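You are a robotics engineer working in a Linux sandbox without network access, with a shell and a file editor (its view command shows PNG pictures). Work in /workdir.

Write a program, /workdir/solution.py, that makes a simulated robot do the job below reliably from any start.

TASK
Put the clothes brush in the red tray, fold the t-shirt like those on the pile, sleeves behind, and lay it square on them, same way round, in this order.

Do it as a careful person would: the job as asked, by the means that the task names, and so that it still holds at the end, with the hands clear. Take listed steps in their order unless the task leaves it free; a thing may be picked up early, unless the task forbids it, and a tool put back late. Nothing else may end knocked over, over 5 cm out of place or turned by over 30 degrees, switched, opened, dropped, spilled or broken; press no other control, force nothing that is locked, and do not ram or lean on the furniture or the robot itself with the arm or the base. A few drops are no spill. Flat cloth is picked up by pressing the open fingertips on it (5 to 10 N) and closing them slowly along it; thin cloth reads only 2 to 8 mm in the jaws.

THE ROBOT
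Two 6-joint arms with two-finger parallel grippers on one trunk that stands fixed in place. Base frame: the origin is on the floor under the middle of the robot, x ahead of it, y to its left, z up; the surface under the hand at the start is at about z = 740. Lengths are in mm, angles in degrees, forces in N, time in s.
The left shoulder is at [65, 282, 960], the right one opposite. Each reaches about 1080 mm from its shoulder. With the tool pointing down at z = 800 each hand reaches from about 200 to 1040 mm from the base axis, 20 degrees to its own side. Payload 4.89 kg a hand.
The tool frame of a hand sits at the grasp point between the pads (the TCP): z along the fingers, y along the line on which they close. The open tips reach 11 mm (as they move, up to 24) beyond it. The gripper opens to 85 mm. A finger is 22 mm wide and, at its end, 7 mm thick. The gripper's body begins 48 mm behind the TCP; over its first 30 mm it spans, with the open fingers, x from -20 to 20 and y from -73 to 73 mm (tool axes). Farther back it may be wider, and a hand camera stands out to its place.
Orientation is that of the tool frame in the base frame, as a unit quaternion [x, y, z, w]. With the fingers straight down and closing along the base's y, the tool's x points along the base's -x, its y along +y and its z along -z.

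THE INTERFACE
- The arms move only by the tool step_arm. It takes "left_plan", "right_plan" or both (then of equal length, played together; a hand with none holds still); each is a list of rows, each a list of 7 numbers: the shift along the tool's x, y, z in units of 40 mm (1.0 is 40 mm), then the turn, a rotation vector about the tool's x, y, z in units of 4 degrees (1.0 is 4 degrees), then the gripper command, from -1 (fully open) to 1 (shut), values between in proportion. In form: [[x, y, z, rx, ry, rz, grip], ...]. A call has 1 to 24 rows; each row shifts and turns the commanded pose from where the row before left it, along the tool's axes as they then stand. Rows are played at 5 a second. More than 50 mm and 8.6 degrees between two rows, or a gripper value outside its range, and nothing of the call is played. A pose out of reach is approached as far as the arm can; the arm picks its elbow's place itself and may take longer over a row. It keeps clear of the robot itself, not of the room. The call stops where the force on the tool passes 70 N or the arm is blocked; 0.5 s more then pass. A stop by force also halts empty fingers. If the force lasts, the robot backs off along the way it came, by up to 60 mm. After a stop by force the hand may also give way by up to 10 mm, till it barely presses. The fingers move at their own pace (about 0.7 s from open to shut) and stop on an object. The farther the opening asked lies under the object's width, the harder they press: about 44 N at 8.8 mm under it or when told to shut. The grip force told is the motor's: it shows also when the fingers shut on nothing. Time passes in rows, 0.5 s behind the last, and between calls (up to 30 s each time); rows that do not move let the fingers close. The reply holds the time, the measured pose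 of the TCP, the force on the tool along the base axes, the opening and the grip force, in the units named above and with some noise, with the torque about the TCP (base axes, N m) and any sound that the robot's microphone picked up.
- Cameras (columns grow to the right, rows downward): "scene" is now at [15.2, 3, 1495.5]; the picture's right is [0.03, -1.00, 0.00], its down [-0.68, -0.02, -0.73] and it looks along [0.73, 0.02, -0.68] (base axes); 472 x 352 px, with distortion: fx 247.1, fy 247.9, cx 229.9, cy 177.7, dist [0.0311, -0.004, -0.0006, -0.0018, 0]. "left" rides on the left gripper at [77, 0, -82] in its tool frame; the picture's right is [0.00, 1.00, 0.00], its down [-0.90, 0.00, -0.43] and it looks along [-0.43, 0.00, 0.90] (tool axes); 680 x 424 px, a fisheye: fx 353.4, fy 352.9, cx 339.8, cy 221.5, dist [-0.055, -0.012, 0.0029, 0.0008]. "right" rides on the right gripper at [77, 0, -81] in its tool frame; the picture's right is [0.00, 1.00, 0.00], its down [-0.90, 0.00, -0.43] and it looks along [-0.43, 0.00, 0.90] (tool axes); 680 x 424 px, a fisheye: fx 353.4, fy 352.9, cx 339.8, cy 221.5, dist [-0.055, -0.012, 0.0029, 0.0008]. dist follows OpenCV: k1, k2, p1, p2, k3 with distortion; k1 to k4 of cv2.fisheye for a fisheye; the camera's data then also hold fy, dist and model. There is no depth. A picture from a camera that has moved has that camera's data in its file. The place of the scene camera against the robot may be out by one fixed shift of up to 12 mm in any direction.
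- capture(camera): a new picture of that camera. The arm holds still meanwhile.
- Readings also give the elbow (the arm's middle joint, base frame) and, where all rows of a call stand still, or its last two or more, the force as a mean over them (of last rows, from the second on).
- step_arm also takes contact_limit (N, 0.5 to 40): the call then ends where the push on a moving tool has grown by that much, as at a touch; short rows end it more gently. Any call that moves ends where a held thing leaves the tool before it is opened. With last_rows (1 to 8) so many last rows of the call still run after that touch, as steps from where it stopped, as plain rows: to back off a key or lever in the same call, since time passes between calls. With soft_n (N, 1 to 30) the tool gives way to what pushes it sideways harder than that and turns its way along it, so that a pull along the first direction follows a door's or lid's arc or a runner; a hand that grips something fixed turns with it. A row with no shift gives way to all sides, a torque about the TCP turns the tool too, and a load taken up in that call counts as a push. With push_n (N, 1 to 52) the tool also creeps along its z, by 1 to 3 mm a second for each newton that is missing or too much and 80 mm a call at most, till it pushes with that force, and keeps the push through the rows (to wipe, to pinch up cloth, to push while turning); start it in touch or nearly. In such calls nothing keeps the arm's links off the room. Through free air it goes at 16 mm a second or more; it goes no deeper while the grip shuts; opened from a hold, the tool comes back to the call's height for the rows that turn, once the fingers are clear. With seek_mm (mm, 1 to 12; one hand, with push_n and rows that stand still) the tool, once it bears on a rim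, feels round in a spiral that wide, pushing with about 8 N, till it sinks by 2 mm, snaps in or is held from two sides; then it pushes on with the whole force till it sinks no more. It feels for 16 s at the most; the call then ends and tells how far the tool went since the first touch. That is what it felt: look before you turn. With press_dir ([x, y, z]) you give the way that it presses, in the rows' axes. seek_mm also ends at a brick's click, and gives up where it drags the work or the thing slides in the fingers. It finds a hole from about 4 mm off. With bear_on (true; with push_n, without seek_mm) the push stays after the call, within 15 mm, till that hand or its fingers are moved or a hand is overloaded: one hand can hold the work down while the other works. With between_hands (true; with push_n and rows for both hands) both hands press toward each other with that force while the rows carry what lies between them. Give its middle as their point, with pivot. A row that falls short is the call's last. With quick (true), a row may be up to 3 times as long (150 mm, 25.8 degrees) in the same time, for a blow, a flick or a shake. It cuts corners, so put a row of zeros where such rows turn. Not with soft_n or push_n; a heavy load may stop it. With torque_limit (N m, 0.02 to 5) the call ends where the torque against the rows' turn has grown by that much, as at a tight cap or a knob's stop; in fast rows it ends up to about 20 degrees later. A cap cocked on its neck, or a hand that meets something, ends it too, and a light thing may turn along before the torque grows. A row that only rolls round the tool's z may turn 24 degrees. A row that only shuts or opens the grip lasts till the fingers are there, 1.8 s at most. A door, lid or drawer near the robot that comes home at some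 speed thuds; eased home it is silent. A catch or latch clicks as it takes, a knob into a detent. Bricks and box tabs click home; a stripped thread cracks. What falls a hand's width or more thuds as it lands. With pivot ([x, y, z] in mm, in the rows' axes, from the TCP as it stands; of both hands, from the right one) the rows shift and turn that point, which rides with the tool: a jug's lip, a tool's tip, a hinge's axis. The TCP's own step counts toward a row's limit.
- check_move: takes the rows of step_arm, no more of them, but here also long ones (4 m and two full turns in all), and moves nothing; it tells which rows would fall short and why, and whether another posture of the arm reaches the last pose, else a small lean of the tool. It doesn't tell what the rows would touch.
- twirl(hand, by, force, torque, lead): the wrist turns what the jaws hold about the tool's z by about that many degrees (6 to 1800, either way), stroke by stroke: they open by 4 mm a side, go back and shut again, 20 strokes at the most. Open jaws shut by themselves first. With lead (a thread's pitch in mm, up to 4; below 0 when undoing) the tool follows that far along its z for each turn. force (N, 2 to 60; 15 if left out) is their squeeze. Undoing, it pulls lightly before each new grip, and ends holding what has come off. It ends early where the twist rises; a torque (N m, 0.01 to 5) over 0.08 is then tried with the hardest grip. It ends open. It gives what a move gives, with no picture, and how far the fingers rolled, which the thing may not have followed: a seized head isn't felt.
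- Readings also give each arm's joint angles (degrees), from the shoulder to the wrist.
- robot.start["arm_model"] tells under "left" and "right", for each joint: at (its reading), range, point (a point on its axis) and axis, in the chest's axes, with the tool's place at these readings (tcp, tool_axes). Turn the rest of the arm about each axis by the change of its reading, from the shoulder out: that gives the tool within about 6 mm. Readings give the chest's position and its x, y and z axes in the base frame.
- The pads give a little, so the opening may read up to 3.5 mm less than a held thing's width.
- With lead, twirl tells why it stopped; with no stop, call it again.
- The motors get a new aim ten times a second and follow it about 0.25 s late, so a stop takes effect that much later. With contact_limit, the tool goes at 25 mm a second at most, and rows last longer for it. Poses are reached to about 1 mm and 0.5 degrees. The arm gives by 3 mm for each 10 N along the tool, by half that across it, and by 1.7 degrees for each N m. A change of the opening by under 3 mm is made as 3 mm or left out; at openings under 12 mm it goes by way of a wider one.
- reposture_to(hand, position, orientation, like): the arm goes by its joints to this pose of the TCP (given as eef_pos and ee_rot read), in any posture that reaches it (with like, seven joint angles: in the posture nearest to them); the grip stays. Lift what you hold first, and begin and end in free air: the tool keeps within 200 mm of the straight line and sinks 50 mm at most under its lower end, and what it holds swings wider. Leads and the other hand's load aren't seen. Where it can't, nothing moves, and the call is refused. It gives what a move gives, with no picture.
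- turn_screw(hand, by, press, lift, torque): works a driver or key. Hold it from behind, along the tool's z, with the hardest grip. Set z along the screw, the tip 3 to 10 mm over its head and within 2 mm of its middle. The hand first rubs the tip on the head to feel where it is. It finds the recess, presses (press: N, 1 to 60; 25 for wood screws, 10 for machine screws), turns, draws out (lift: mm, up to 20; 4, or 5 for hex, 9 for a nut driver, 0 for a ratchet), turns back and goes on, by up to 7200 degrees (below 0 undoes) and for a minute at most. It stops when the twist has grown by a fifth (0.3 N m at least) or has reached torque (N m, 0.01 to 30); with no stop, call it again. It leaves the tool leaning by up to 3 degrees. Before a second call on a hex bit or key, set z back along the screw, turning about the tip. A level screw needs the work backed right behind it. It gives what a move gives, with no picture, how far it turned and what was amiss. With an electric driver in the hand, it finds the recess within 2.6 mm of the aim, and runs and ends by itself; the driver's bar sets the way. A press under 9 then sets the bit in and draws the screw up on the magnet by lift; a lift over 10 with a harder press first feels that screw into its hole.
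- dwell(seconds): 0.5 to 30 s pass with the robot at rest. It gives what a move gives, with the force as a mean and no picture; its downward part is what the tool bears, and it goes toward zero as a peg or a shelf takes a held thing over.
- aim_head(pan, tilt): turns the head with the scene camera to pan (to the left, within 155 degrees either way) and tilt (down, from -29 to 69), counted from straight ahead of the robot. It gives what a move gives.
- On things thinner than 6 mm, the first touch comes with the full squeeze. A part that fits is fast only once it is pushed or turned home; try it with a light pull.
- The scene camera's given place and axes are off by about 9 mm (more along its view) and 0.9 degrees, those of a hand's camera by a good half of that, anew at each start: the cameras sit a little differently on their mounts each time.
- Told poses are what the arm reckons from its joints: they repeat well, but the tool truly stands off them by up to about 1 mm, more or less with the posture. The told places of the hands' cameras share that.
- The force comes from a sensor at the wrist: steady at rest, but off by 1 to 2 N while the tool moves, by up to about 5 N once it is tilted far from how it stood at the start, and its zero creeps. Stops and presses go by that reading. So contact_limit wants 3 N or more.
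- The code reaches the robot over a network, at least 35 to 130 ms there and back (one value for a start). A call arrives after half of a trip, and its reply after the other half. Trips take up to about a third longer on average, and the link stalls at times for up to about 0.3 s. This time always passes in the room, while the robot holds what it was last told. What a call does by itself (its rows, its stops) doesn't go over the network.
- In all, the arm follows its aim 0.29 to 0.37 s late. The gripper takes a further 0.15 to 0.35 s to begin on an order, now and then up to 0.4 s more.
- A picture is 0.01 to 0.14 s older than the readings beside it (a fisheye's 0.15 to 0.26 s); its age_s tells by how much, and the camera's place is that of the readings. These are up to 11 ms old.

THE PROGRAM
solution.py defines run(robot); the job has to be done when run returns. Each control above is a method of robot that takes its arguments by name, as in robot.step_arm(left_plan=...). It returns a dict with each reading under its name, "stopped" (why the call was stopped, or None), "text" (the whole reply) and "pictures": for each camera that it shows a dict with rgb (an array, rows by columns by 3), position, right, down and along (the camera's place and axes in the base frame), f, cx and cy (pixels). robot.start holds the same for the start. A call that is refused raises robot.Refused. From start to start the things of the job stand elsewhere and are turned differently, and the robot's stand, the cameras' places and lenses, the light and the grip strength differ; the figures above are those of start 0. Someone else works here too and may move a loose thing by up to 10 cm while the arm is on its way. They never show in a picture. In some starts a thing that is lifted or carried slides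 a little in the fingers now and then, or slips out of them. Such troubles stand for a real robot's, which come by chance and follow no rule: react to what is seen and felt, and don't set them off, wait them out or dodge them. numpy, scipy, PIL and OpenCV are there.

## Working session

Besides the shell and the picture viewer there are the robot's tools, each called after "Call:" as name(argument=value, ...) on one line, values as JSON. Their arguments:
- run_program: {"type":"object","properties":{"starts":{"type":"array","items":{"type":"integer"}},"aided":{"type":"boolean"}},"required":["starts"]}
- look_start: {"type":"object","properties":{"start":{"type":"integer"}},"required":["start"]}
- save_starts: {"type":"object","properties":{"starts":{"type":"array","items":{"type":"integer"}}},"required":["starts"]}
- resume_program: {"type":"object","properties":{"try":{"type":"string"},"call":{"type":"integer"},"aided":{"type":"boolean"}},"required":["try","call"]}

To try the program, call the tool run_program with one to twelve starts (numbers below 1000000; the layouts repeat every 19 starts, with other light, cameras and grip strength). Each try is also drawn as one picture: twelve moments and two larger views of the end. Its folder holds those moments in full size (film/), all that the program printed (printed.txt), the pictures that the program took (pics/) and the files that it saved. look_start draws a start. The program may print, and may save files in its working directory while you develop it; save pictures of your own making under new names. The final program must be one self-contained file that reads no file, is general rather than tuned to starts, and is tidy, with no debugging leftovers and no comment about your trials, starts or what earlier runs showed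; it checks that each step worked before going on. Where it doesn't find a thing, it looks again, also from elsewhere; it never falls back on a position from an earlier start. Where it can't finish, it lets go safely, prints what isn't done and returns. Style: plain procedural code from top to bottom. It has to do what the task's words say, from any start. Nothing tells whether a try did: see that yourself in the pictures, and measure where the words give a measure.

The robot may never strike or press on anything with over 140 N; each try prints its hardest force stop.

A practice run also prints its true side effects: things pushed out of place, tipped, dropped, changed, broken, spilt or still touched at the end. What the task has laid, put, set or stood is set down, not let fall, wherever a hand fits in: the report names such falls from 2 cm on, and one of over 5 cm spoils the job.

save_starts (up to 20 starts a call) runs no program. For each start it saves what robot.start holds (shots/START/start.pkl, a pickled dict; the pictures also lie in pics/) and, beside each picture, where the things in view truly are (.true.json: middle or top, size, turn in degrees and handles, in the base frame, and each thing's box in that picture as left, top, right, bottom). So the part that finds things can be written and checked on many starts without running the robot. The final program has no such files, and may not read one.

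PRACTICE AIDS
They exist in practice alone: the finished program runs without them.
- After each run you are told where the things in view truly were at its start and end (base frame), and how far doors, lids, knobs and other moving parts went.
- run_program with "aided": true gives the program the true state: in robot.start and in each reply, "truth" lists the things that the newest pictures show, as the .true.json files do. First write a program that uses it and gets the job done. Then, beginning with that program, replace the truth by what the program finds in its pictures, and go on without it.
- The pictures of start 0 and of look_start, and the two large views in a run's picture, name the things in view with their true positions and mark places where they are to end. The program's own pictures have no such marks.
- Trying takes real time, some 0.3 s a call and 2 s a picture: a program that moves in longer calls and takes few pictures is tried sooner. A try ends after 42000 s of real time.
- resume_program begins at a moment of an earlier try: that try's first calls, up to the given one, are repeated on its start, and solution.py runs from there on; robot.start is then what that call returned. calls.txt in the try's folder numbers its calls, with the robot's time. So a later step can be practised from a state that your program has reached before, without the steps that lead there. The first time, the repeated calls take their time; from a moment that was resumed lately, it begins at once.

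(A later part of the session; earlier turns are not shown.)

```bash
    """A grid over the table, the part of it that the shirt covers, and the part that can't be seen."""
    G = ground(z, GRID, EDGE - 24)
    uv = project(pic, G)
    unseen = sample(pic["hidden"] | pile_cover(pic), uv, True)
    return G, largest(ndimage.binary_opening(sample(cloth(pic), uv) & ~unseen)), unseen


def can_pinch(h, P):
    """Which points of the table a hand reaches with little lean, clear of the pile and the table's edge."""
    return (np.linalg.norm((P - arm_base(h))[..., :2], axis=-1) < 995) & (off_pile(P) > 35) & (P[..., 0] > EDGE + 10)


def shirt_in(pic):
    """A point well inside the shirt and the hand that reaches it, or None."""
    G, shirt, _ = shirt_map(pic)
    inner = ndimage.binary_erosion(shirt, iterations=7)
    for h in ("right", "left"):
        P = G[inner & can_pinch(h, G)]
        if len(P) > 30:
            return nearest(P, P.mean(0)), h
    return None


def hanging_length(x, z):
    """How far the shirt hangs down from hands at this x and height."""
    pic = look("scene")
    v, u = np.nonzero(largest(ndimage.binary_opening(cloth(pic) & ~pile_cover(pic), iterations=2)))
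    if len(u) < 200:
        raise Trouble("the shirt isn't seen hanging")
    d = rays(pic, np.stack([u, v], -1))
    heights = pic["position"][2] + d[:, 2] * (x - pic["position"][0]) / d[:, 0]
    return z - heights[heights < heights.min() + 8].mean()


def edge_along(P, origin, way):
    """Where a line from the origin along a way leaves the points."""
    on_line = P[np.linalg.norm(np.cross(P - origin, way), axis=1) < 2 * GRID]
    if not len(on_line):
        raise Trouble("the shirt's edge isn't seen")
    return origin + way * np.max((on_line - origin) @ way)


def on_cloth(pose, a, b):
    """Like world, for a pose whose fourth number is the shear of the fabric."""
    return world(pose, a, b + pose[3] * a)


def match(pic, line, az, spread, tolerance):
    """The pose of a piece of the shirt's outline, which has the cloth on its left and is turned to about az; or None."""
    G, shirt, unseen = shirt_map(pic)
    rim = shirt & ndimage.binary_dilation(~shirt & ~unseen)
    if not rim.any():
        return None
    distance = ndimage.distance_transform_edt(~rim)
    depth = GRID * ndimage.gaussian_filter(np.where(shirt, 0.5 + distance, 0.5 - distance), 0.6)
    P = np.vstack([np.linspace(a, b, max(5, int(np.linalg.norm(b - a) / 14)), endpoint=False) for a, b in zip(line, line[1:])])
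    along = np.gradient(P, axis=0)
    inward = along[:, ::-1] * (-1, 1) / np.linalg.norm(along, axis=1, keepdims=True)

    def at(grid, Q):
        return ndimage.map_coordinates(grid, np.moveaxis((Q[..., :2] - G[0, 0, :2]) / GRID, -1, 0), order=1, mode="nearest")

    def errors(q):
        Q = on_cloth(q, P[:, :1], P[:, 1:])
        e = np.where(at(1.0 * unseen, Q) > 0.5, 4.0, at(depth, Q))
        return np.append(5 * np.sign(e) * np.sqrt(np.log1p(e * e / 25)), 60 * q[3])

    spots, guesses = G[distance < 3][::3, :2], []
    for turn in np.arange(az - spread, az + spread + 1, 3.0):
        cost = 0
        for inset in (-6, 6):
            Q = spots[:, None] + (P + inset * inward) @ rot(Z, turn)[:2, :2].T
            cost += np.minimum(np.abs(at(depth, Q) - inset), 9).mean(1)
        guesses.append((cost.min(), (*spots[cost.argmin()], turn, 0.0)))
    fits = [optimize.least_squares(errors, guess, x_scale=(1, 1, 0.5, 0.01)) for _, guess in sorted(guesses)[:10]]
    fit = min(fits, key=lambda f: f.cost)
    log("  match", fit.x.round(2), "rms", np.sqrt(np.mean(fit.fun**2)).round(1))  # DEV
    return fit.x if np.sqrt(np.mean(fit.fun**2)) < tolerance else None


def shows_print(pic, collar):
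    """Whether the chest under this collar shows the dots and the lettering."""
    val = pic["hsv"][2]
    uv = project(pic, patch(collar, np.arange(-290, -170, 2.0), np.arange(-90, 40, 2.0), TABLE + 4))
    return sample(cloth(pic) & ~teal(pic) & ~pic["hidden"] & (val > np.median(sample(val, uv))), uv).mean() > 0.03


def print_pose(pic, z, on_pile):
    """The pose of the arc of five dots on the chest, turned toward the collar, on or off the pile; or None."""
    hue, sat, val = pic["hsv"]
    G = ground(z, 2.0)
    uv = project(pic, G)
    chest = sample(cloth(pic) & ~pic["hidden"] & (sat > 0.3), uv) & ((off_pile(G) < 18) == on_pile)
    hues = sample(hue, uv, 0.0)
    places, dots = [], []
    for place, (low, high) in zip((2, 1, 0, -1, -2), DOT_HUES):
        dot = largest(ndimage.binary_opening(chest & ((hues - low) % 360 < (high - low) % 360), iterations=2))
        if 250 < 4 * dot.sum() < 1400:
            places.append(complex(6.7 - 5.6 * abs(place), 27 * place))
            dots.append(complex(*G[dot].mean(0)[:2]))
    if len(dots) < 3:
        return None
    turn, middle = np.polyfit(places, dots, 1)
    error = np.abs(turn * np.array(places) + middle - dots).max()
    log("  dots", len(dots), np.round(middle), "scale", abs(turn).round(2), "error", error.round(1))  # DEV
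    if not 0.85 < abs(turn) < 1.15 or error > 6:
        return None
    return vec(middle.real, middle.imag, np.angle(turn, deg=True))


EOF
cat > c_job.py <<'EOF'
# ---------------------------------------------------------------- the brush, the tray and the pile

def survey():
    """Find the things, and calibrate the hands' cameras on the brush and the tray."""
    S["pile"] = search("pile", pile_in, "right", (850, -370))
    for attempt in range(2):
        S["brush"], level = search("brush", brush_in, "right", S["pile"])
        shape = {**BRUSH, **{k: BRUSH[k] + level - PILE_TOP for k in ("top", "foot")}}
        if calibrate("right", brown, shape, S["brush"]):
            break
    see_pile()
    for attempt in range(2):
        S["tray"] = search("tray", tray_in, "left", (800, 430))[0]
        if calibrate("left", red, TRAY, S["tray"]):
            break
    see_tray()


def grip_brush(h, pose, level):
    """Grip the brush across its back; returns how high the hand is over what the brush lies on."""
    p = vec(*pose[:2], level + 25)
    go({h: (*within(h, p + 80 * Z, tool(square(pose[2])), heading(pose[2] + 90)), gap(72))}, {h: (p + 32 * Z,), "mm": 35})
    go({h: (p,)}, contact_limit=8)
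    go({h: (None, None, gap(24)), "rows": 1})
    if not 26 < opening(h) < 50:
        raise Trouble("the brush isn't in the hand")
    return pos(h)[2] - level


def pass_brush(under):
    """Carry the brush low over the table from the right hand's side to the left hand's."""
    p, low = pos("right"), TABLE + under + 22
    go({"right": (p + 18 * Z,), "mm": 18},
       {"right": (vec(672, p[1], p[2] + 18), tool(75)), "mm": 50},
       {"right": (vec(672, max(p[1], -140), low), tool(90)), "mm": 50},
       {"right": (vec(675, 120, low), tool(60)), "mm": 60},
       {"right": (vec(690, 200, low), tool(30)), "mm": 50})
    lower_to_touch("right", TABLE + under)
    let_go("right", 70)


def set_brush_in(tray):
    """Set the brush down in the tray or, if it meets the tray's rim, back where it lay."""
    p = pos("left")
    go({"left": (p + 55 * Z,), "mm": 30}, {"left": (world(tray, 0, 6, p[2] + 55), tool(square(tray[2]))), "mm": 50})
    lower_to_touch("left", p[2] + 4)
    if pos("left")[2] > p[2] + 26:
        go({"left": (pos("left") + 45 * Z,), "mm": 30}, {"left": (vec(*p[:2], pos("left")[2] + 45),), "mm": 50})
        lower_to_touch("left", p[2])
    let_go("left", 52, 60)


def brush_to_tray():
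    spot = S["brush"]
    for attempt in range(10):
        h = "left" if spot[1] > 50 else "right"
        brush, level = search("brush", brush_in, h, spot, 280)
        h = "left" if brush[1] > 50 else "right"
        log("  brush", brush.round(), level, truths("clothes brush"))  # DEV
        go(rest(OTHER[h]))
        try:
            if level == TABLE and off_pile(brush) < 55:
                drag(h, vec(*brush[:2], TABLE + 38), square(brush[2]), SHUT, 45 * unit(vec(*(brush - S["pile"])[:2], 0)), 6)
            elif h == "right":
                pass_brush(grip_brush(h, brush, level))
            else:
                grip_brush(h, brush, level)
                set_brush_in(S["tray"])
        except Trouble as trouble:
            print(f"Looking for the brush again: {trouble}.")
            let_go(h, 72)
        spot = S["brush"] = pos(h)
        if h == "left" and see_tray():
            return
        if h == "right" and spot[1] > 50:
            go(rest("right"))
    raise Trouble("the brush can't be brought into the tray")


def move_tray(goal):
    """Slide the tray by one of its long walls. Its place is where it is first taken hold of."""
    for wall in (-52, 52) * 3:
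        tray = S["tray"]
        try:
            go({"left": (world(tray, 0, wall, 840), tool(tray[2]), gap(32))}, {"left": (world(tray, 0, wall, 803),), "mm": 30})
            go({"left": (world(tray, 0, wall, 783),)}, contact_limit=8)
            go({"left": (None, None, SHUT), "rows": 1})
            if holds("left"):
                S.setdefault("tray_home", tray)
                go({"left": (world(goal, 0, wall, 785), tool(goal[2])), "mm": 50})
        except Trouble as trouble:
            print(f"Looking for the tray again: {trouble}.")
        let_go("left", 32)
        S["tray"] = pos("left")
        see_tray()
        if np.linalg.norm((S["tray"] - goal)[:2]) < 20 and abs(square(S["tray"][2] - goal[2])) < 20:
            return
    raise Trouble("the tray can't be moved")


def return_tray():
    if "tray_home" in S:
        go(rest("right"))
        see_tray()
        move_tray(S["tray_home"])
        del S["tray_home"]


def fetch_pile(shirt):
    """Press the open fingertips on the pile and slide it beside the shirt, where both hands reach all of it."""
    go(rest("left"))
    pose = see_pile()
    S.setdefault("pile_home", pose)
    clear = [y for y in range(-200, -310, -5) if outside_of(shirt, vec(725, y, pose[2]), PILE["half"]).min() > 14]
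    goal = vec(725, max(clear, default=-310))
    for attempt in range(4):
        drag("right", world(pose, 15, 0, PILE["top"]), pose[2], OPEN, vec(*(goal - pose[:2]), 0), 14)
        S["pile"] = vec(*goal, pose[2])
        pose = see_pile()
        if np.linalg.norm(goal - pose[:2]) < 16:
            return
    raise Trouble("the pile can't be moved")


def return_pile():
    """Push the pile back to its place with the tips of the open fingers, along its own axes."""
    if "pile_home" not in S:
        return
    for attempt in range(5):
        pose = S["pile"]
        a, b = local(S["pile_home"], pose)
        if np.hypot(a, b) < 18 + 5 * attempt:
            del S["pile_home"]
            return
        for way, half, length in ((pose[2] + 90 * np.sign(b), 143, abs(b)), (pose[2], 186, a)):
            if length > 10:
                d, R = heading(way), tool(way, 10)
                p = vec(*pose[:2], TABLE + 7.5) - (half + 10) * d - 11 * R[:, 2]
                go({"right": (p - 35 * d + 130 * Z, R, OPEN)}, {"right": (p - 35 * d,), "mm": 40},
                   {"right": (p + length * d,), "mm": 20}, {"right": (p + (length - 30) * d,), "mm": 30},
                   {"right": (p + (length - 40) * d + 130 * Z,)})
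                pose = S["pile"] = pose + vec(*(length * d)[:2], 0)
        see_pile()
    raise Trouble("the pile can't be pushed back")


# ---------------------------------------------------------------- handling cloth

def pinch_axes(h, p, az, tilt=0.0):
    return within(h, p + 58 * Z, tool(az, tilt), heading(az + 90))[1]


def pinch(spots):
    """Press the fingertips on the cloth and close them along it; returns whether all hands hold it.

    spots gives for each hand a point, the azimuth of the ridge to raise, and perhaps a tilt.
    """
    poses = {}
    for h, (p, *lean) in spots.items():
        R = pinch_axes(h, p, *lean)
        poses[h] = (p - 21 * R[:, 2] + (8 + 11 * np.hypot(R[0, 2], R[1, 2])) * Z, R)
    log("  pinch", {h: (p.round(), round(az)) for h, (p, az, *_) in spots.items()})  # DEV
    go({h: (p + 50 * Z, R, gap(50)) for h, (p, R) in poses.items()}, {**poses, "mm": 30})
    grips = [gap(50)] * 2 + np.linspace(gap(50), SHUT, 4).tolist()
    step({h: [[0, 0, 0, 0, 0, 0, grip] for grip in grips] for h in spots}, push_n=7)
    say("pinched")  # DEV
    return all(holds(h) for h in spots)


def unpinch(*hands):
    go({**{h: (pos(h) + 5 * Z, None, gap(50)) for h in hands}, "rows": 3}, {h: (pos(h) + 60 * Z,) for h in hands})


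def carry(h, x, y, z):
    """A pose for a hand that holds cloth, with the pinched ridge pointing at the other hand."""
    return within(h, vec(x, y, z), tool(-90 * SIDE[h]))


def holding(h, p, R):
    """The pose that puts the shut fingertips at p."""
    R = within(h, p - 24 * R[:, 2], R)[1]
    return p - 24 * R[:, 2], R


def stretch(width, x, y, z, mm=100, skew=0):
    """A frame with both hands carrying the cloth this far apart."""
    return {**{h: carry(h, x + skew * SIDE[h], y + 0.5 * width * SIDE[h], z) for h in HANDS}, "mm": mm}


def tighten(most):
    """Move the hands apart till the cloth between them pulls."""
    way = unit(pos("left") - pos("right"))
    go({**{h: (pos(h) + 0.5 * most * SIDE[h] * way,) for h in HANDS}, "mm": 5}, contact_limit=3)
    say(f"taut {span():.0f}")  # DEV


def lay_down(*hands):
    """Frames in which hands that are low over the table let go of the cloth and rise clear of it."""
    low = {h: vec(*pos(h)[:2], np.clip(TABLE + 60, pos(h)[2] - 50, pos(h)[2])) for h in hands}
    return {**{h: (low[h], None, OPEN) for h in hands}, "rows": 3}, {h: (pos(h) + 100 * Z - 40 * X,) for h in hands}


def free_hands():
    """Take the hands that hold nothing out of the way; returns those that hold cloth."""
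    step({h: [[0, 0, 0, 0, 0, 0, S["grip"][h]]] * 3 for h in HANDS})
    held = [h for h in HANDS if holds(h)]
    for h in HANDS:
        if h not in held:
            go({h: (None, None, gap(50)), "rows": 1}, {h: (vec(*pos(h)[:2], max(pos(h)[2], 920)),)}, rest(h))
    return held


def heap(held):
    """Let the shirt down in the middle of the table from the hands that hold it."""
    h = held[-1]
    if len(held) > 1:
        go({"left": (None, None, OPEN), "rows": 3}, {"left": (pos("left") + 60 * Z + 50 * unit(pos("left") - pos("right")),)})
        go(rest("left"))
    halfway = 0.5 * (pos(h) + vec(720, 140, 0))
    go({h: carry(h, *halfway[:2], max(pos(h)[2], 1150))}, {h: carry(h, 720, 140, 1570)}, {h: (), "rows": 3},
       {h: carry(h, 770, 120, 1450)}, {h: carry(h, 900, 80, 850)})
    go(*lay_down(h), rest(h))


def pick_up():
    """Pinch the shirt wherever it lies; if it isn't on the table it is on the pile. Returns the hand."""
    for attempt in range(3):
        try:
            spot, h = search("shirt", shirt_in, "right", (780, 0))
        except Trouble:
            spot, h = world(S["pile"], 0, 0, STACK_TOP), "right"
        go(rest(OTHER[h]), {h: hover(h, spot)})
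        if pinch({h: (spot, azimuth(spot - arm_base(h)))}):
            return h
        unpinch(h)
    raise Trouble("the shirt can't be picked up")


def start_over():
    """Bring the shirt back to the middle of the table and the pile back to its place."""
    heap(free_hands() or [pick_up()])
    see_pile()
    return_pile()


# ---------------------------------------------------------------- opening the shirt out

def take_tip(h, az, pic=None):
    """Pinch the tip of the shirt that points away from the azimuth az. The hand already hovers near it."""
    for attempt in range(4):
        G, shirt, unseen = shirt_map(look(h) if attempt or pic is None else pic)
        tr("tip")  # DEV
        P = G[shirt & can_pinch(h, G)]
        if len(P) < 150:
            go({h: hover(h, pos(h), az, 430)})
            continue
        tip = farthest(P, -heading(az))
        if attempt < 2 and np.linalg.norm(G[unseen] - tip, axis=1).min() < 12:
            go({h: hover(h, tip - 50 * heading(az), az, 300)})
            continue
        inward = unit(P[np.linalg.norm(P - tip, axis=1) < 60].mean(0) - tip)
        if pinch({h: (tip + 24 * inward - 4 * Z, az + np.clip(wrap(azimuth(inward) - az), -40, 40))}):
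            return
        go({h: (pos(h) + 30 * Z, None, gap(40))}, {h: hover(h, tip, az)})
    raise Trouble("the shirt's tip can't be pinched")


def take_tail():
    """Hang the shirt from the right hand, draw it out over the table, and pinch its far end with the left."""
    p, y = pos("right"), 140
    go({"right": carry("right", 0.5 * (p[0] + 720), 0.7 * p[1] + 0.3 * y, 1150), "mm": 120},
       {"right": carry("right", 720, y, 1570), **rest("left")})
    length = np.clip(hanging_length(740, 1570) + 30, 300, 780)
    tr(f"hang {length:.0f}")  # DEV
    go({"right": carry("right", 740, y - 15, TABLE + length + 15), "mm": 130},
       {"right": carry("right", 755, y - 0.6 * length, TABLE + 0.6 * length)},
       {"right": carry("right", 760, y - length - 40, 890), "left": hover("left", vec(750, y - 50), -90)})
    take_tip("left", -90)


def lay_from_both():
    """Hang the shirt between the hands and lay it down away from the robot."""
    width, y = span(), 200.0
    go(stretch(width - 40, 720, 0.3 * (pos("left") + pos("right"))[1], 1000), stretch(width, 660, y, 1380), wait())
    drop = np.clip(hanging_length(670, 1380) + 25, 300, 620)
    tr(f"diagonal {width:.0f} {drop:.0f}")  # DEV
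    go(stretch(width, 665, y, TABLE + drop + 10), stretch(width, 990, y, TABLE + max(drop - 290, 130), 70),
       stretch(width - 10, 990, y, TABLE + 130, 70))


def take_sleeves():
    """Pass the shirt's tips between the hands till it lies on its face and each hand holds a sleeve.

    The tip that hangs lowest from a sleeve is a corner of the hem, and the other way round.
    """
    go(rest("left") | {"right": hover("right", vec(800, 0), 0, 330)})
    for turn in range(6):
        take_tip("right", 0)
        take_tail()
        diagonal = span() > 620
        lay_from_both()
        if diagonal:
            go(*lay_down("left"), {"left": hover("left", vec(750, 170), 0, 350), "mm": 130}, wait())
            pic = look("left")
            tr("laid")  # DEV
            collar = match(pic, NECKLINE, -135, 21, 2.4)
            if collar is not None and not shows_print(pic, collar):
                take_tip("left", collar[2] + 110, pic)
                return
            go(*lay_down("right"), rest("left"))
        else:
            go(*lay_down(*HANDS), rest("left"))
        go({"right": hover("right", vec(750, 90), 0, 330), "mm": 130}, wait())
    raise Trouble("the shirt doesn't open out")


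def lay_flat():
    """Hang the shirt by its sleeves and draw it up over the table's front edge, face up, till its hem is on the table."""
    width = span()
    go(stretch(width - 30, 820, FLAT_Y, 1000), stretch(width - 10, 650, FLAT_Y, 1340))
    tighten(max(770 - width, 20))
    width = span() - 10
    look("scene"); tr("sleeves")  # DEV
    if not 630 < width < 745:
        raise Trouble("the shirt doesn't hang by its sleeves")
    path = ((560, 580, 45), (555, 440, 45), (1028, 190, 55), (1072, 100, 40))
    go(*[stretch(width, x, FLAT_Y, TABLE + height, mm, skew=10) for x, height, mm in path])
    go(*lay_down(*HANDS))


# ---------------------------------------------------------------- folding

def take_cross_fold():
    """Pinch the two side seams where the cross fold is to be; returns how far the hands are turned toward each other."""
    go({**{h: hover(h, vec(720, FLAT_Y + 200 * SIDE[h]), 0, 300) for h in HANDS}, "mm": 130}, wait())
    corners = {h: match(look(h), HEM_CORNERS[h], 0, 24, 3.0) for h in HANDS}
    tr("flat")  # DEV
    if any(corner is None or corner[0] < EDGE - 16 for corner in corners.values()):
        raise Trouble("a corner of the hem isn't seen on the table")
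    spots = {h: on_cloth(corners[h], HEM_TO_FOLD, -16 * SIDE[h]) for h in HANDS}
    line = spots["left"] - spots["right"]
    if not 400 < np.linalg.norm(line) < 470:
        raise Trouble("the shirt doesn't lie open")
    for slant in (60, 50, 40, 30, 20):
        turns = {h: azimuth(line) - 90 - slant * SIDE[h] for h in HANDS}
        if all(-pinch_axes(h, spots[h], turns[h])[2, 2] > np.cos(np.radians(29)) for h in HANDS):
            if not pinch({h: (spots[h], turns[h]) for h in HANDS}):
                raise Trouble("the side seams aren't in the hands")
            return slant
    raise Trouble("the side seams lie too far away")


def fold_across(slant):
    """Lift the shirt by its cross fold and lay it down toward the robot, with the hem under the chest."""
    def at(pose, a, height, mm):
        tips = {h: world(pose, a, SIDE[h] * width / 2, TABLE + height) for h in HANDS}
        return {**{h: holding(h, tips[h], tool(pose[2] - slant * SIDE[h])) for h in HANDS}, "mm": mm}

    line = fingertips("left") - fingertips("right")
    width = np.linalg.norm(line) - 8
    lying = vec(*(fingertips("right") + line / 2)[:2], azimuth(line) - 90)
    go(at(lying, -20, 200, 70), at(HALF_FOLD, 360, LENGTH + 70, 70))
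    tighten(60)
    width = np.linalg.norm(fingertips("left") - fingertips("right")) - 8
    look("scene"); tr("across")  # DEV
    path = ((425, LENGTH + 5, 30), (405, 315, 25), (300, 300, 30), (0, 12, 40))
    go(*[at(HALF_FOLD, *point) for point in path])
    back = -heading(HALF_FOLD[2])
    go({**{h: (pos(h) + 8 * back, None, gap(50)) for h in HANDS}, "rows": 3},
       {**{h: (pos(h) + 20 * back + 70 * Z,) for h in HANDS}, "mm": 35},
       rest("right") | {"left": hover("left", world(HALF_FOLD, 150, -40), 0, 400)}, wait())


def measure_half():
    """Check the half-folded shirt; returns the points that it covers and both ends of its right fold line."""
    pic = look("left")
    tr("half")  # DEV
    chest = print_pose(pic, TABLE + 8, on_pile=False)
    if chest is None:
        raise Trouble("the print isn't seen on top")
    G, shirt, _ = shirt_map(pic, TABLE + 8)
    P = G[shirt]
    right, left = (edge_along(P, world(chest, 0, b, TABLE + 8), -heading(chest[2])) for b in (FOLD_LINE, -FOLD_LINE))
    skew = wrap(azimuth(left - right) - 90 - chest[2])
    chest[2] += skew / 2
    length = DOTS_TO_COLLAR - local((left + right) / 2, chest)[0]
    hem_out = local(P, chest)[:, 0].max() - DOTS_TO_COLLAR
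    log("  half: chest", local(chest, HALF_FOLD).round(), (chest[2] - HALF_FOLD[2]).round(1), "skew", skew.round(1), "length", length.round(), "extent", local(P, chest).min(0).round(), local(P, chest).max(0).round())  # DEV
    if abs(length - LENGTH) > 16 or abs(skew) > 6 or hem_out > 10:
        raise Trouble(f"the cross fold is off ({length:.0f} mm long, {skew:.0f} degrees askew, hem {hem_out:.0f} mm out)")
    ends = {"left": world(chest, local(right, chest)[0] + 22, FOLD_LINE), "right": world(chest, DOTS_TO_COLLAR - 90, FOLD_LINE)}
    return P, ends


def take_fold_line(ends):
    """Pinch all layers at both ends of the right fold line: the left hand at the cross fold, the right by the shoulder."""
    az = azimuth(ends["right"] - ends["left"])
    go({"left": (ends["left"] + vec(-60, 80, 200), tool(az, 22), gap(50)),
        "right": (*within("right", ends["right"] + vec(0, -60, 200), tool(az)), gap(50))})
    spots = {"left": (ends["left"], az, 22), "right": (ends["right"], az)}
    hands = HANDS
    for attempt in range(3):
        pinch({h: spots[h] for h in hands})
        hands = [h for h in HANDS if opening(h) < 4.2]
        if not hands:
            return
        unpinch(*hands)
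    raise Trouble("not all layers are in the hands")


def fold_sides():
    """Lay the shirt's left side on the pile face down, turn back over it, and set the right fold on the pile's edge."""
    def at(pose, b, z, mm):
        return {"left": holding("left", world(pose, near, b, z), tool(pose[2], 10)),
                "right": holding("right", world(pose, near + length, b, z), rot(heading(pose[2]), 15) @ tool(pose[2])),
                "mm": mm}

    pile, near = S["pile"], -149
    line = fingertips("right") - fingertips("left")
    length = np.linalg.norm(line) - 5
    lying = vec(*(fingertips("left") - near * unit(line))[:2], azimuth(line))
    go(at(lying, 10, TABLE + 150, 50), at(lying, -40, TABLE + 420, 70), at(vec(750, -50, -10), 0, PILE_TOP + 550, 70))
    tighten(50)
    length = np.linalg.norm(fingertips("left") - fingertips("right")) - 11
    look("scene"); tr("line")  # DEV
    go(at(pile, -72, PILE_TOP + 545, 40), wait(4))
    for path in (((-68, 499, 20), (82, 372, 40), (198, 253, 30)), ((17 - WIDTH / 2, 12, 35),)):
        go(*[at(pile, b, PILE_TOP + height, mm) for b, height, mm in path])
    out = heading(pile[2] - 90)
    go({**{h: (pos(h) + 14 * out, None, gap(40)) for h in HANDS}, "rows": 3},
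       {**{h: (pos(h) + 20 * out + 90 * Z,) for h in HANDS}, "mm": 35}, rest("left"))


def check_stack():
    """Measure the folded shirt against the pile under it."""
    pile = S["pile"]
    pic = view("right", pile[:2] - (70, 0))
    tr("stack")  # DEV
    chest = print_pose(pic, STACK_TOP, on_pile=True)
    if chest is None:
        raise Trouble("the print isn't seen on top of the pile")
    a, b = np.arange(-260, 261, 2.0), np.arange(-220, 221, 2.0)
    stack = largest(sample(cloth(pic), project(pic, patch(pile, a, b, STACK_TOP))))
    A, B = np.meshgrid(a, b, indexing="ij")
    left, right = (np.where(stack, side * B, 0).max(1)[np.abs(a + 15) < 150] for side in (1, -1))
    near = np.where(stack, -A, 0).max(0)[np.abs(b) < 125]
    far = np.where(stack, A, 0).max()
    over = max(left.max() - WIDTH / 2, right.max() - WIDTH / 2, near.max() - 183, far - 180)
    bulge = max(edge.max() - np.median(edge) for edge in (left, right, near))
    shift = local(chest, pile) - (-30, 0)
    turn = wrap(chest[2] - pile[2])
    log("  stack: left", np.median(left), left.max(), "right", np.median(right), right.max(), "near", np.median(near), near.max(), "far", far, "shift", shift.round(), "turn", turn.round(1))  # DEV
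    measures = f"{np.abs(shift).max():.0f} mm off centre, {turn:.0f} degrees askew, edges up to {over:.0f} mm out"
    if over > 19 or bulge > 14 or left.max() + right.max() > WIDTH + 24 or np.abs(shift).max() > 18 or abs(turn) > 5:
        raise Trouble(f"the shirt isn't neat on the pile ({measures})")
    print(f"The shirt lies folded on the pile: {measures}.")


def fold_shirt():
    stage("take_sleeves")  # DEV
    take_sleeves()
    stage("lay_flat")  # DEV
    lay_flat()
    stage("cross fold")  # DEV
    fold_across(take_cross_fold())
    shirt, ends = measure_half()
    stage("fetch_pile")  # DEV
    fetch_pile(shirt)
    take_fold_line(ends)
    stage("fold_sides")  # DEV
    fold_sides()
    check_stack()


def fold_till_neat():
    for attempt in range(10):
        try:
            if attempt:
                start_over()
            fold_shirt()
            return
        except Trouble as trouble:
            print(f"The shirt isn't done yet: {trouble}.")
            say("TROUBLE"); look("scene"); tr("trouble"); give_up_early(attempt)  # DEV
    raise Trouble("the shirt doesn't come out neat")


# ---------------------------------------------------------------- the job

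def clear_hands():
    """Put down what the hands still hold, and take them out of the way."""
    held = free_hands()
    if held:
        heap(held)


def check_brush():
    if not see_tray():
        brush_to_tray()


def run(robot):
    S.clear()
    S.update(robot=robot, reply=robot.start, grip={h: OPEN for h in HANDS}, mount={})
    undone = ["the brush isn't in the tray", "the shirt isn't neatly folded on the pile"]
    try:
        survey()
        brush_to_tray()
        undone.pop(0)
        move_tray(TRAY_ASIDE)
        fold_till_neat()
        undone.pop(0)
    except Trouble as trouble:
        print(f"Giving up: {trouble}.")
    closing = [(clear_hands, "the hands aren't clear"), (return_pile, "the pile isn't back in its place"),
               (return_tray, "the tray isn't back in its place")]
    if not undone:
        closing.append((check_brush, "the brush isn't in the tray"))
    for action, failure in closing + closing[:1]:
        stage(action.__name__)  # DEV
        try:
            action()
        except Trouble as trouble:
            undone.append(f"{failure} ({trouble})")
    look("scene"); tr("end")  # DEV
    print("Not done: " + "; ".join(undone) + "." if undone else "Done.")
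EOF
cat > d_dev.py <<'EOF'


import time, builtins
T0 = time.time()
np.set_printoptions(suppress=True, linewidth=200)


def log(*a):
    with open("log.txt", "a") as f:
        f.write(" ".join(str(x) for x in a) + "\n")


def print(*a):
    log(">>", *a)
    builtins.print(*a)


def truths(name):
    return [(t["centre"], square(t["yaw"] + 90)) for t in S.get("truth") or [] if t["name"] == name]


def say(tag):
    r = S["reply"]
    log(f"[{tag}] clock {r['clock']}", *(f"| {h[0]} {r[h+'_eef_pos']} F {r[h+'_wrist_force']} o {r[h+'_opening']}" for h in HANDS), r["stopped"] or "")


def tr(tag):
    for t in S.get("truth") or []:
        if t["name"] == "teal t-shirt":
            f = lambda k: np.round(t[k]).astype(int).tolist()
            log("  truth", tag, "H1 H2 S1 S2", f("own_corners"), "neck", f("neck"), "open", t["lies_open"], "top", t["top_z"], "corners", f("corners"))


def stage(name):
    log("STEP", name, "clock", S["reply"]["clock"], "real", round(time.time() - T0))


def give_up_early(attempt):
    if attempt >= 2 or time.time() - T0 > 3300:
        raise Trouble("dev limit")
EOF
cd .. && cat > build.sh <<'EOF'
#!/bin/bash
# build.sh dev|final
cd /workdir/dev/src
if [ "$1" = dev ]; then cat a_head.py b_vision.py c_job.py d_dev.py | grep -v "# FINAL$" > ../../solution.py
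else cat a_head.py b_vision.py c_job.py | grep -v "# DEV$" | sed 's/  # FINAL$//' > ../../solution.py; fi
python3 -m py_compile ../../solution.py; cd ..; python3 fake.py
EOF
chmod +x build.sh; ./build.sh final; awk 'length>130' ../solution.py | wc -l; wc -l ../solution.py; ./build.sh dev; cat fake.py; python3 --version
```

```text
undefined set() unused []
0
1170 ../solution.py
undefined set() unused []
"""Dry run of solution.py's motion code is not possible without pictures; this only checks names."""
import ast,sys,builtins
src=open('/workdir/solution.py').read(); t=ast.parse(src)
defined=set(dir(builtins))
for n in ast.walk(t):
    if isinstance(n,(ast.FunctionDef,ast.ClassDef)): defined.add(n.name)
    elif isinstance(n,ast.arg): defined.add(n.arg)
    elif isinstance(n,ast.Name) and isinstance(n.ctx,ast.Store): defined.add(n.id)
    elif isinstance(n,ast.alias): defined.add((n.asname or n.name).split('.')[0])
    elif isinstance(n,ast.ExceptHandler) and n.name: defined.add(n.name)
used={n.id for n in ast.walk(t) if isinstance(n,ast.Name) and isinstance(n.ctx,ast.Load)}
print('undefined',used-defined, 'unused',[n.name for n in t.body if isinstance(n,ast.FunctionDef) and n.name not in used and n.name!='run'])
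Python 3.13.15
```

```bash
cd /workdir/dev; ls; cat build.sh; wc -l src/*; cat src/a_head.py
```

```text
base.py
build.sh
cam.py
e1.py
e10.py
e11.py
e2.py
e3.py
e4.py
e5.py
e6.py
e7.py
e8.py
e9.py
fake.py
fold.py
fold_016.py
fold_022.py
fold_old.py
k1.py
k2.py
k3.py
kin.py
last.py
lg.sh
mk.sh
mock.py
rig.py
sheet.py
src
st1.py
stack.py
state
t1.py
t2.py
t3.py
t4.py
tools.py
unf.py
unf_016.py
unf_022.py
unf_old.py
vis.py
#!/bin/bash
# build.sh dev|final
cd /workdir/dev/src
if [ "$1" = dev ]; then cat a_head.py b_vision.py c_job.py d_dev.py | grep -v "# FINAL$" > ../../solution.py
else cat a_head.py b_vision.py c_job.py | grep -v "# DEV$" | sed 's/  # FINAL$//' > ../../solution.py; fi
python3 -m py_compile ../../solution.py; cd ..; python3 fake.py
  286 src/a_head.py
  393 src/b_vision.py
  526 src/c_job.py
   40 src/d_dev.py
 1245 total
"""Put the clothes brush in the red tray, fold the t-shirt, and lay it square on the pile.

The tray is slid aside to make room, and the pile is slid to where both hands reach it; both are put back at the end.
The crumpled shirt is passed from tip to tip till it hangs by its sleeves, laid out face up, and folded across. Held
along its right fold line, it is then laid on the pile in a zigzag, which folds both sides and the sleeves behind it.

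Lengths are in mm and angles in degrees. A flat pose is (x, y, azimuth); a runs along it and b to its left.
"""
import cv2
import numpy as np
from scipy import ndimage, optimize
from scipy.spatial.transform import Rotation as Rot, Slerp

HANDS = ("left", "right")
SIDE = {"left": 1.0, "right": -1.0}
OTHER = {"left": "right", "right": "left"}
X, Y, Z = np.eye(3)
DOWN = np.diag([-1.0, 1.0, -1.0])
OPEN, SHUT = -1.0, 1.0

# The table's top and front edge, and the top of the pile and of a shirt on it.
TABLE, EDGE, PILE_TOP, STACK_TOP = 740.0, 610.0, 779.0, 798.0
GRID = 3.0

# Shapes of the rigid things: half sizes, corner radius, the heights of their outlines, and how they narrow downward.
PILE = {"half": (182.0, 137.0), "round": 14.0, "top": 777.0, "foot": 745.0, "taper": 0.0}
TRAY = {"half": (92.0, 57.0), "round": 14.0, "top": 774.0, "foot": 742.0, "taper": 9.0}
BRUSH = {"half": (58.0, 18.5), "round": 18.0, "top": 805.0, "foot": 795.0, "taper": 0.0}
TIPPED_BRUSH = {"half": (56.0, 8.0), "round": 7.0, "top": 815.0, "foot": 785.0, "taper": 0.0}

# The shirt: pieces of its outline, its print, and its folds.
NECKLINE = np.array([(-76, -230), (-48, -170), (-14, -88), (-2, -74), (-14, -57), (-22, -30), (-24, 5), (-18, 48)], float)
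HEM_CORNERS = {"left": np.array([(310, 6), (0, 0), (0, -200)], float),
               "right": np.array([(0, 200), (0, 0), (310, -6)], float)}
DOT_HUES = ((300, 355), (5, 36), (38, 75), (100, 160), (208, 250))
DOTS_TO_COLLAR = 208.0
HEM_TO_FOLD = 340.0
FOLD_LINE = -146.0
LENGTH, WIDTH = 360.0, 284.0

# Places to work at, chosen by the reach of the arms.
TRAY_ASIDE = np.array([740.0, 880.0, 10.0])
FLAT_Y = 130.0
HALF_FOLD = np.array([645.0, 225.0, -4.0])

# What is known: the robot, its last reply, the grips asked for, the cameras' errors, and where the things are.
S = {}


class Trouble(Exception):
    """A step did not go as planned."""


# ---------------------------------------------------------------- geometry

def vec(*numbers):
    return np.array(numbers, float)


def unit(v):
    return v / (np.linalg.norm(v) + 1e-12)


def rot(axis, degrees):
    return Rot.from_rotvec(unit(axis) * np.radians(degrees)).as_matrix()


def heading(degrees):
    return vec(np.cos(np.radians(degrees)), np.sin(np.radians(degrees)), 0)


def azimuth(v):
    return np.degrees(np.arctan2(v[1], v[0]))


def wrap(degrees):
    return (degrees + 180) % 360 - 180


def square(degrees):
    """The azimuth of a thing that looks the same from both ends, taken within 90 degrees of straight ahead."""
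    return (degrees + 90) % 180 - 90


def local(P, pose):
    """Points in the axes of a flat pose."""
    return (P[..., :2] - pose[:2]) @ rot(Z, pose[2])[:2, :2]


def world(pose, a, b, z=TABLE):
    return vec(pose[0], pose[1], z) + a * heading(pose[2]) + b * heading(pose[2] + 90)


def outside_of(P, pose, half, radius=0.0):
    """How far points lie outside a rectangle with round corners."""
    d = np.abs(local(P, pose)) - half + radius
    return np.linalg.norm(np.maximum(d, 0), axis=-1) + np.minimum(d.max(-1), 0) - radius


def off_pile(P):
    return outside_of(P, S["pile"], PILE["half"])


def nearest(P, p):
    return P[np.argmin(np.linalg.norm(P - p, axis=1))]


def farthest(P, way):
    """The tip of the points that lies farthest along a way."""
    reach = P @ way
    return nearest(P, P[reach > reach.max() - 4].mean(0))


# ---------------------------------------------------------------- the arms

def tool(az=0.0, tilt=0.0, spin=0.0):
    """Tool axes that lean from straight down by tilt toward the azimuth az; without spin the jaws close across the lean."""
    return rot(Z, az) @ rot(Y, -tilt) @ DOWN @ rot(Z, spin)


def gap(mm):
    """The gripper command for an opening."""
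    return 1.0 - mm / 42.5


def arm_base(h):
    return vec(60, 420 * SIDE[h], 960)


def spare_reach(h, p, R):
    """How much of the arm's length is left at a tool pose; below zero it is out of reach."""
    wrist = p - 242.0 * R[:, 2] - arm_base(h)
    az = azimuth(wrist) + SIDE[h] * np.degrees(np.arcsin(134.0 / max(np.hypot(*wrist[:2]), 135.0)))
    forearm_end = wrist - 100.0 * unit(np.cross(R[:, 2], heading(az + 90)))
    return 817.0 - np.hypot(forearm_end @ heading(az), forearm_end[2])


def within(h, p, R, axis=None):
    """The pose with the tool leaning outward (about the axis, if given) as little as the arm needs to reach it."""
    across = np.cross((p - arm_base(h)) * vec(1, 1, 0), Z)
    axis = across if axis is None else axis * np.sign(axis @ across)
    leans = [rot(axis, angle) @ R for angle in range(0, 101, 2)]
    return p, leans[np.argmax([min(spare_reach(h, p, Q), 14.0) for Q in leans])]


def reachable(h, p, R):
    """This pose, or one close to it that the arm reaches."""
    if spare_reach(h, p, R) < 4:
        p, R = within(h, p, R)
        p = p + max(4 - spare_reach(h, p, R), 0) * unit(arm_base(h) - p)
    return p, R


def pos(h):
    return np.array(S["reply"][h + "_eef_pos"], float)


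def ori(h):
    return Rot.from_quat(S["reply"][h + "_ee_rot"]).as_matrix()


def fingertips(h):
    return pos(h) + 24 * ori(h)[:, 2]


def span():
    return np.linalg.norm(pos("left") - pos("right"))


def opening(h):
    return S["reply"][h + "_opening"]


def holds(h):
    return S["grip"][h] == SHUT and opening(h) > 0.6


def step(plans, **options):
    """One call of step_arm; plans holds the rows of each hand that moves."""
    try:
        S["reply"] = S["robot"].step_arm(**{h + "_plan": rows for h, rows in plans.items()}, **options)
    except S["robot"].Refused as refusal:
        raise Trouble(f"a move is refused ({refusal})")
    S["grip"].update({h: rows[-1][6] for h, rows in plans.items()})
    return S["reply"]["stopped"] or ""


def rows_for(h, path):
    """Rows that take a hand from where it is through a path of (position, axes, grip)."""
    p, R = pos(h), ori(h)
    rows = []
    for q, Q, grip in path:
        turn = np.degrees(Rot.from_matrix(R.T @ Q).as_rotvec())
        rows.append([float(x) for x in (*R.T @ (q - p) / 40.0, *turn / 4.0, np.clip(grip, -1, 1))])
        p, R = q, Q
    return rows


def between(a, b, t):
    return a[0] + (b[0] - a[0]) * t, Slerp([0, 1], Rot.from_matrix([a[1], b[1]]))(min(t, 1.0)).as_matrix()


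def rows_needed(a, b, mm):
    angle = np.degrees(Rot.from_matrix(a[1].T @ b[1]).magnitude())
    return max(np.linalg.norm(b[0] - a[0]) / mm, angle / (0.17 * mm), 0.5)


def plan(frames, mm):
    """Paths of the hands through key frames."""
    hands = [h for h in HANDS if any(h in frame for frame in frames)]
    now = {h: (pos(h), ori(h), S["grip"][h]) for h in hands}
    paths = {h: [now[h]] for h in hands}
    for frame in frames:
        goal = {h: [old if new is None else new for old, new in zip(now[h], (*frame.get(h, ()), None, None, None))]
                for h in hands}
        n = frame.get("rows") or int(np.ceil(max(rows_needed(now[h], goal[h], frame.get("mm", mm)) for h in hands)))
        for t in np.arange(1, n + 1) / n:
            row = {h: reachable(h, *between(now[h], goal[h], t)) if h in frame else paths[h][-1] for h in hands}
            parts = int(np.ceil(max(rows_needed(paths[h][-1], row[h], 145.0) for h in hands)))
            for h in hands:
                paths[h] += [(*between(paths[h][-1], row[h], (i + 1) / parts), goal[h][2]) for i in range(parts)]
        now = goal
    return {h: path[1:] for h, path in paths.items()}


def go(*frames, **options):
    """Move through key frames, and raise Trouble if a hand loses its hold or, with no options given, doesn't get there.

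    A frame gives (position, axes, grip) for each hand that moves; what is None or left out stays as it is.
    Its "mm" is the longest way a row, or its "rows" the number of rows.
    """
    paths = plan(frames, 40.0 if options else 100.0)
    for first in range(0, len(next(iter(paths.values()))), 24):
        parts = {h: path[first:first + 24] for h, path in paths.items()}
        plans = {h: rows_for(h, part) for h, part in parts.items()}
        rows = np.vstack(list(plans.values()))
        quick = np.linalg.norm(rows[:, :3], axis=1).max() > 1.24 or np.linalg.norm(rows[:, 3:6], axis=1).max() > 2.13
        held = [h for h, part in parts.items() if holds(h) and all(grip == SHUT for _, _, grip in part)]
        stopped = step(plans, **options, **({"quick": True} if quick else {}))
        miss = max(np.linalg.norm(pos(h) - part[-1][0]) for h, part in parts.items())
        log(f"   rows {len(rows) // len(plans)} quick {quick} clock {S['reply']['clock']} miss {miss:.0f}", stopped)  # DEV
        if "left the tool" in stopped or not all(map(holds, held)):
            raise Trouble("the hold is lost")
        if options and stopped:
            return
        if not options and (stopped or miss > 25):
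            raise Trouble(stopped or "a hand fell short")


def wait(rows=1):
    """A frame in which both hands stand still."""
    return {"left": (), "right": (), "rows": rows}


def rest(*hands):
    """A frame that takes hands out of the way, open."""
    return {**{h: (vec(560, 20 + 500 * SIDE[h], 1080), tool(0, 10), OPEN) for h in hands}, "mm": 130}


def hover(h, spot, az=0.0, height=250.0):
    """Where a hand that is turned to the azimuth az sees a spot of the table, clear of its own fingers."""
    p = vec(spot[0], spot[1], TABLE + height)
    for _ in range(8):
        R = within(h, p, tool(az))[1]
        eye, sight = p + R @ vec(77, 0, -82), R @ vec(-0.23, 0, 1)
        p[:2] += 0.35 * (spot[:2] - (eye + sight * (TABLE - eye[2]) / sight[2])[:2])
    return (*within(h, p, tool(az)), OPEN)


def let_go(h, width, rise=110):
    go({h: (None, None, gap(width)), "rows": 1}, {h: (pos(h) + 40 * Z,), "mm": 40}, {h: (pos(h) + rise * Z,)})


def lower_to_touch(h, z):
    """Set down what the hand holds; it should touch with the hand at about the height z."""
    go({h: (vec(*pos(h)[:2], z - 12),)}, contact_limit=4)


def drag(h, p, az, grip, shift, force):
    """Press the fingertips on the point p of a thing and slide it over the table."""
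    R = within(h, p + 80 * Z, tool(az), heading(az + 90))[1]
    go({h: (p + 80 * Z, R, grip)}, {h: (p + 32 * Z,), "mm": 30}, {h: (p + (8 if grip == OPEN else 24) * Z,), "mm": 8})
    go({h: (), "rows": 2}, {h: (pos(h) + shift + 3 * unit(shift),), "mm": 18}, push_n=force, press_dir=list(-R[2]))
    step({h: rows_for(h, [(pos(h) + 30 * Z, R, grip)])})
```

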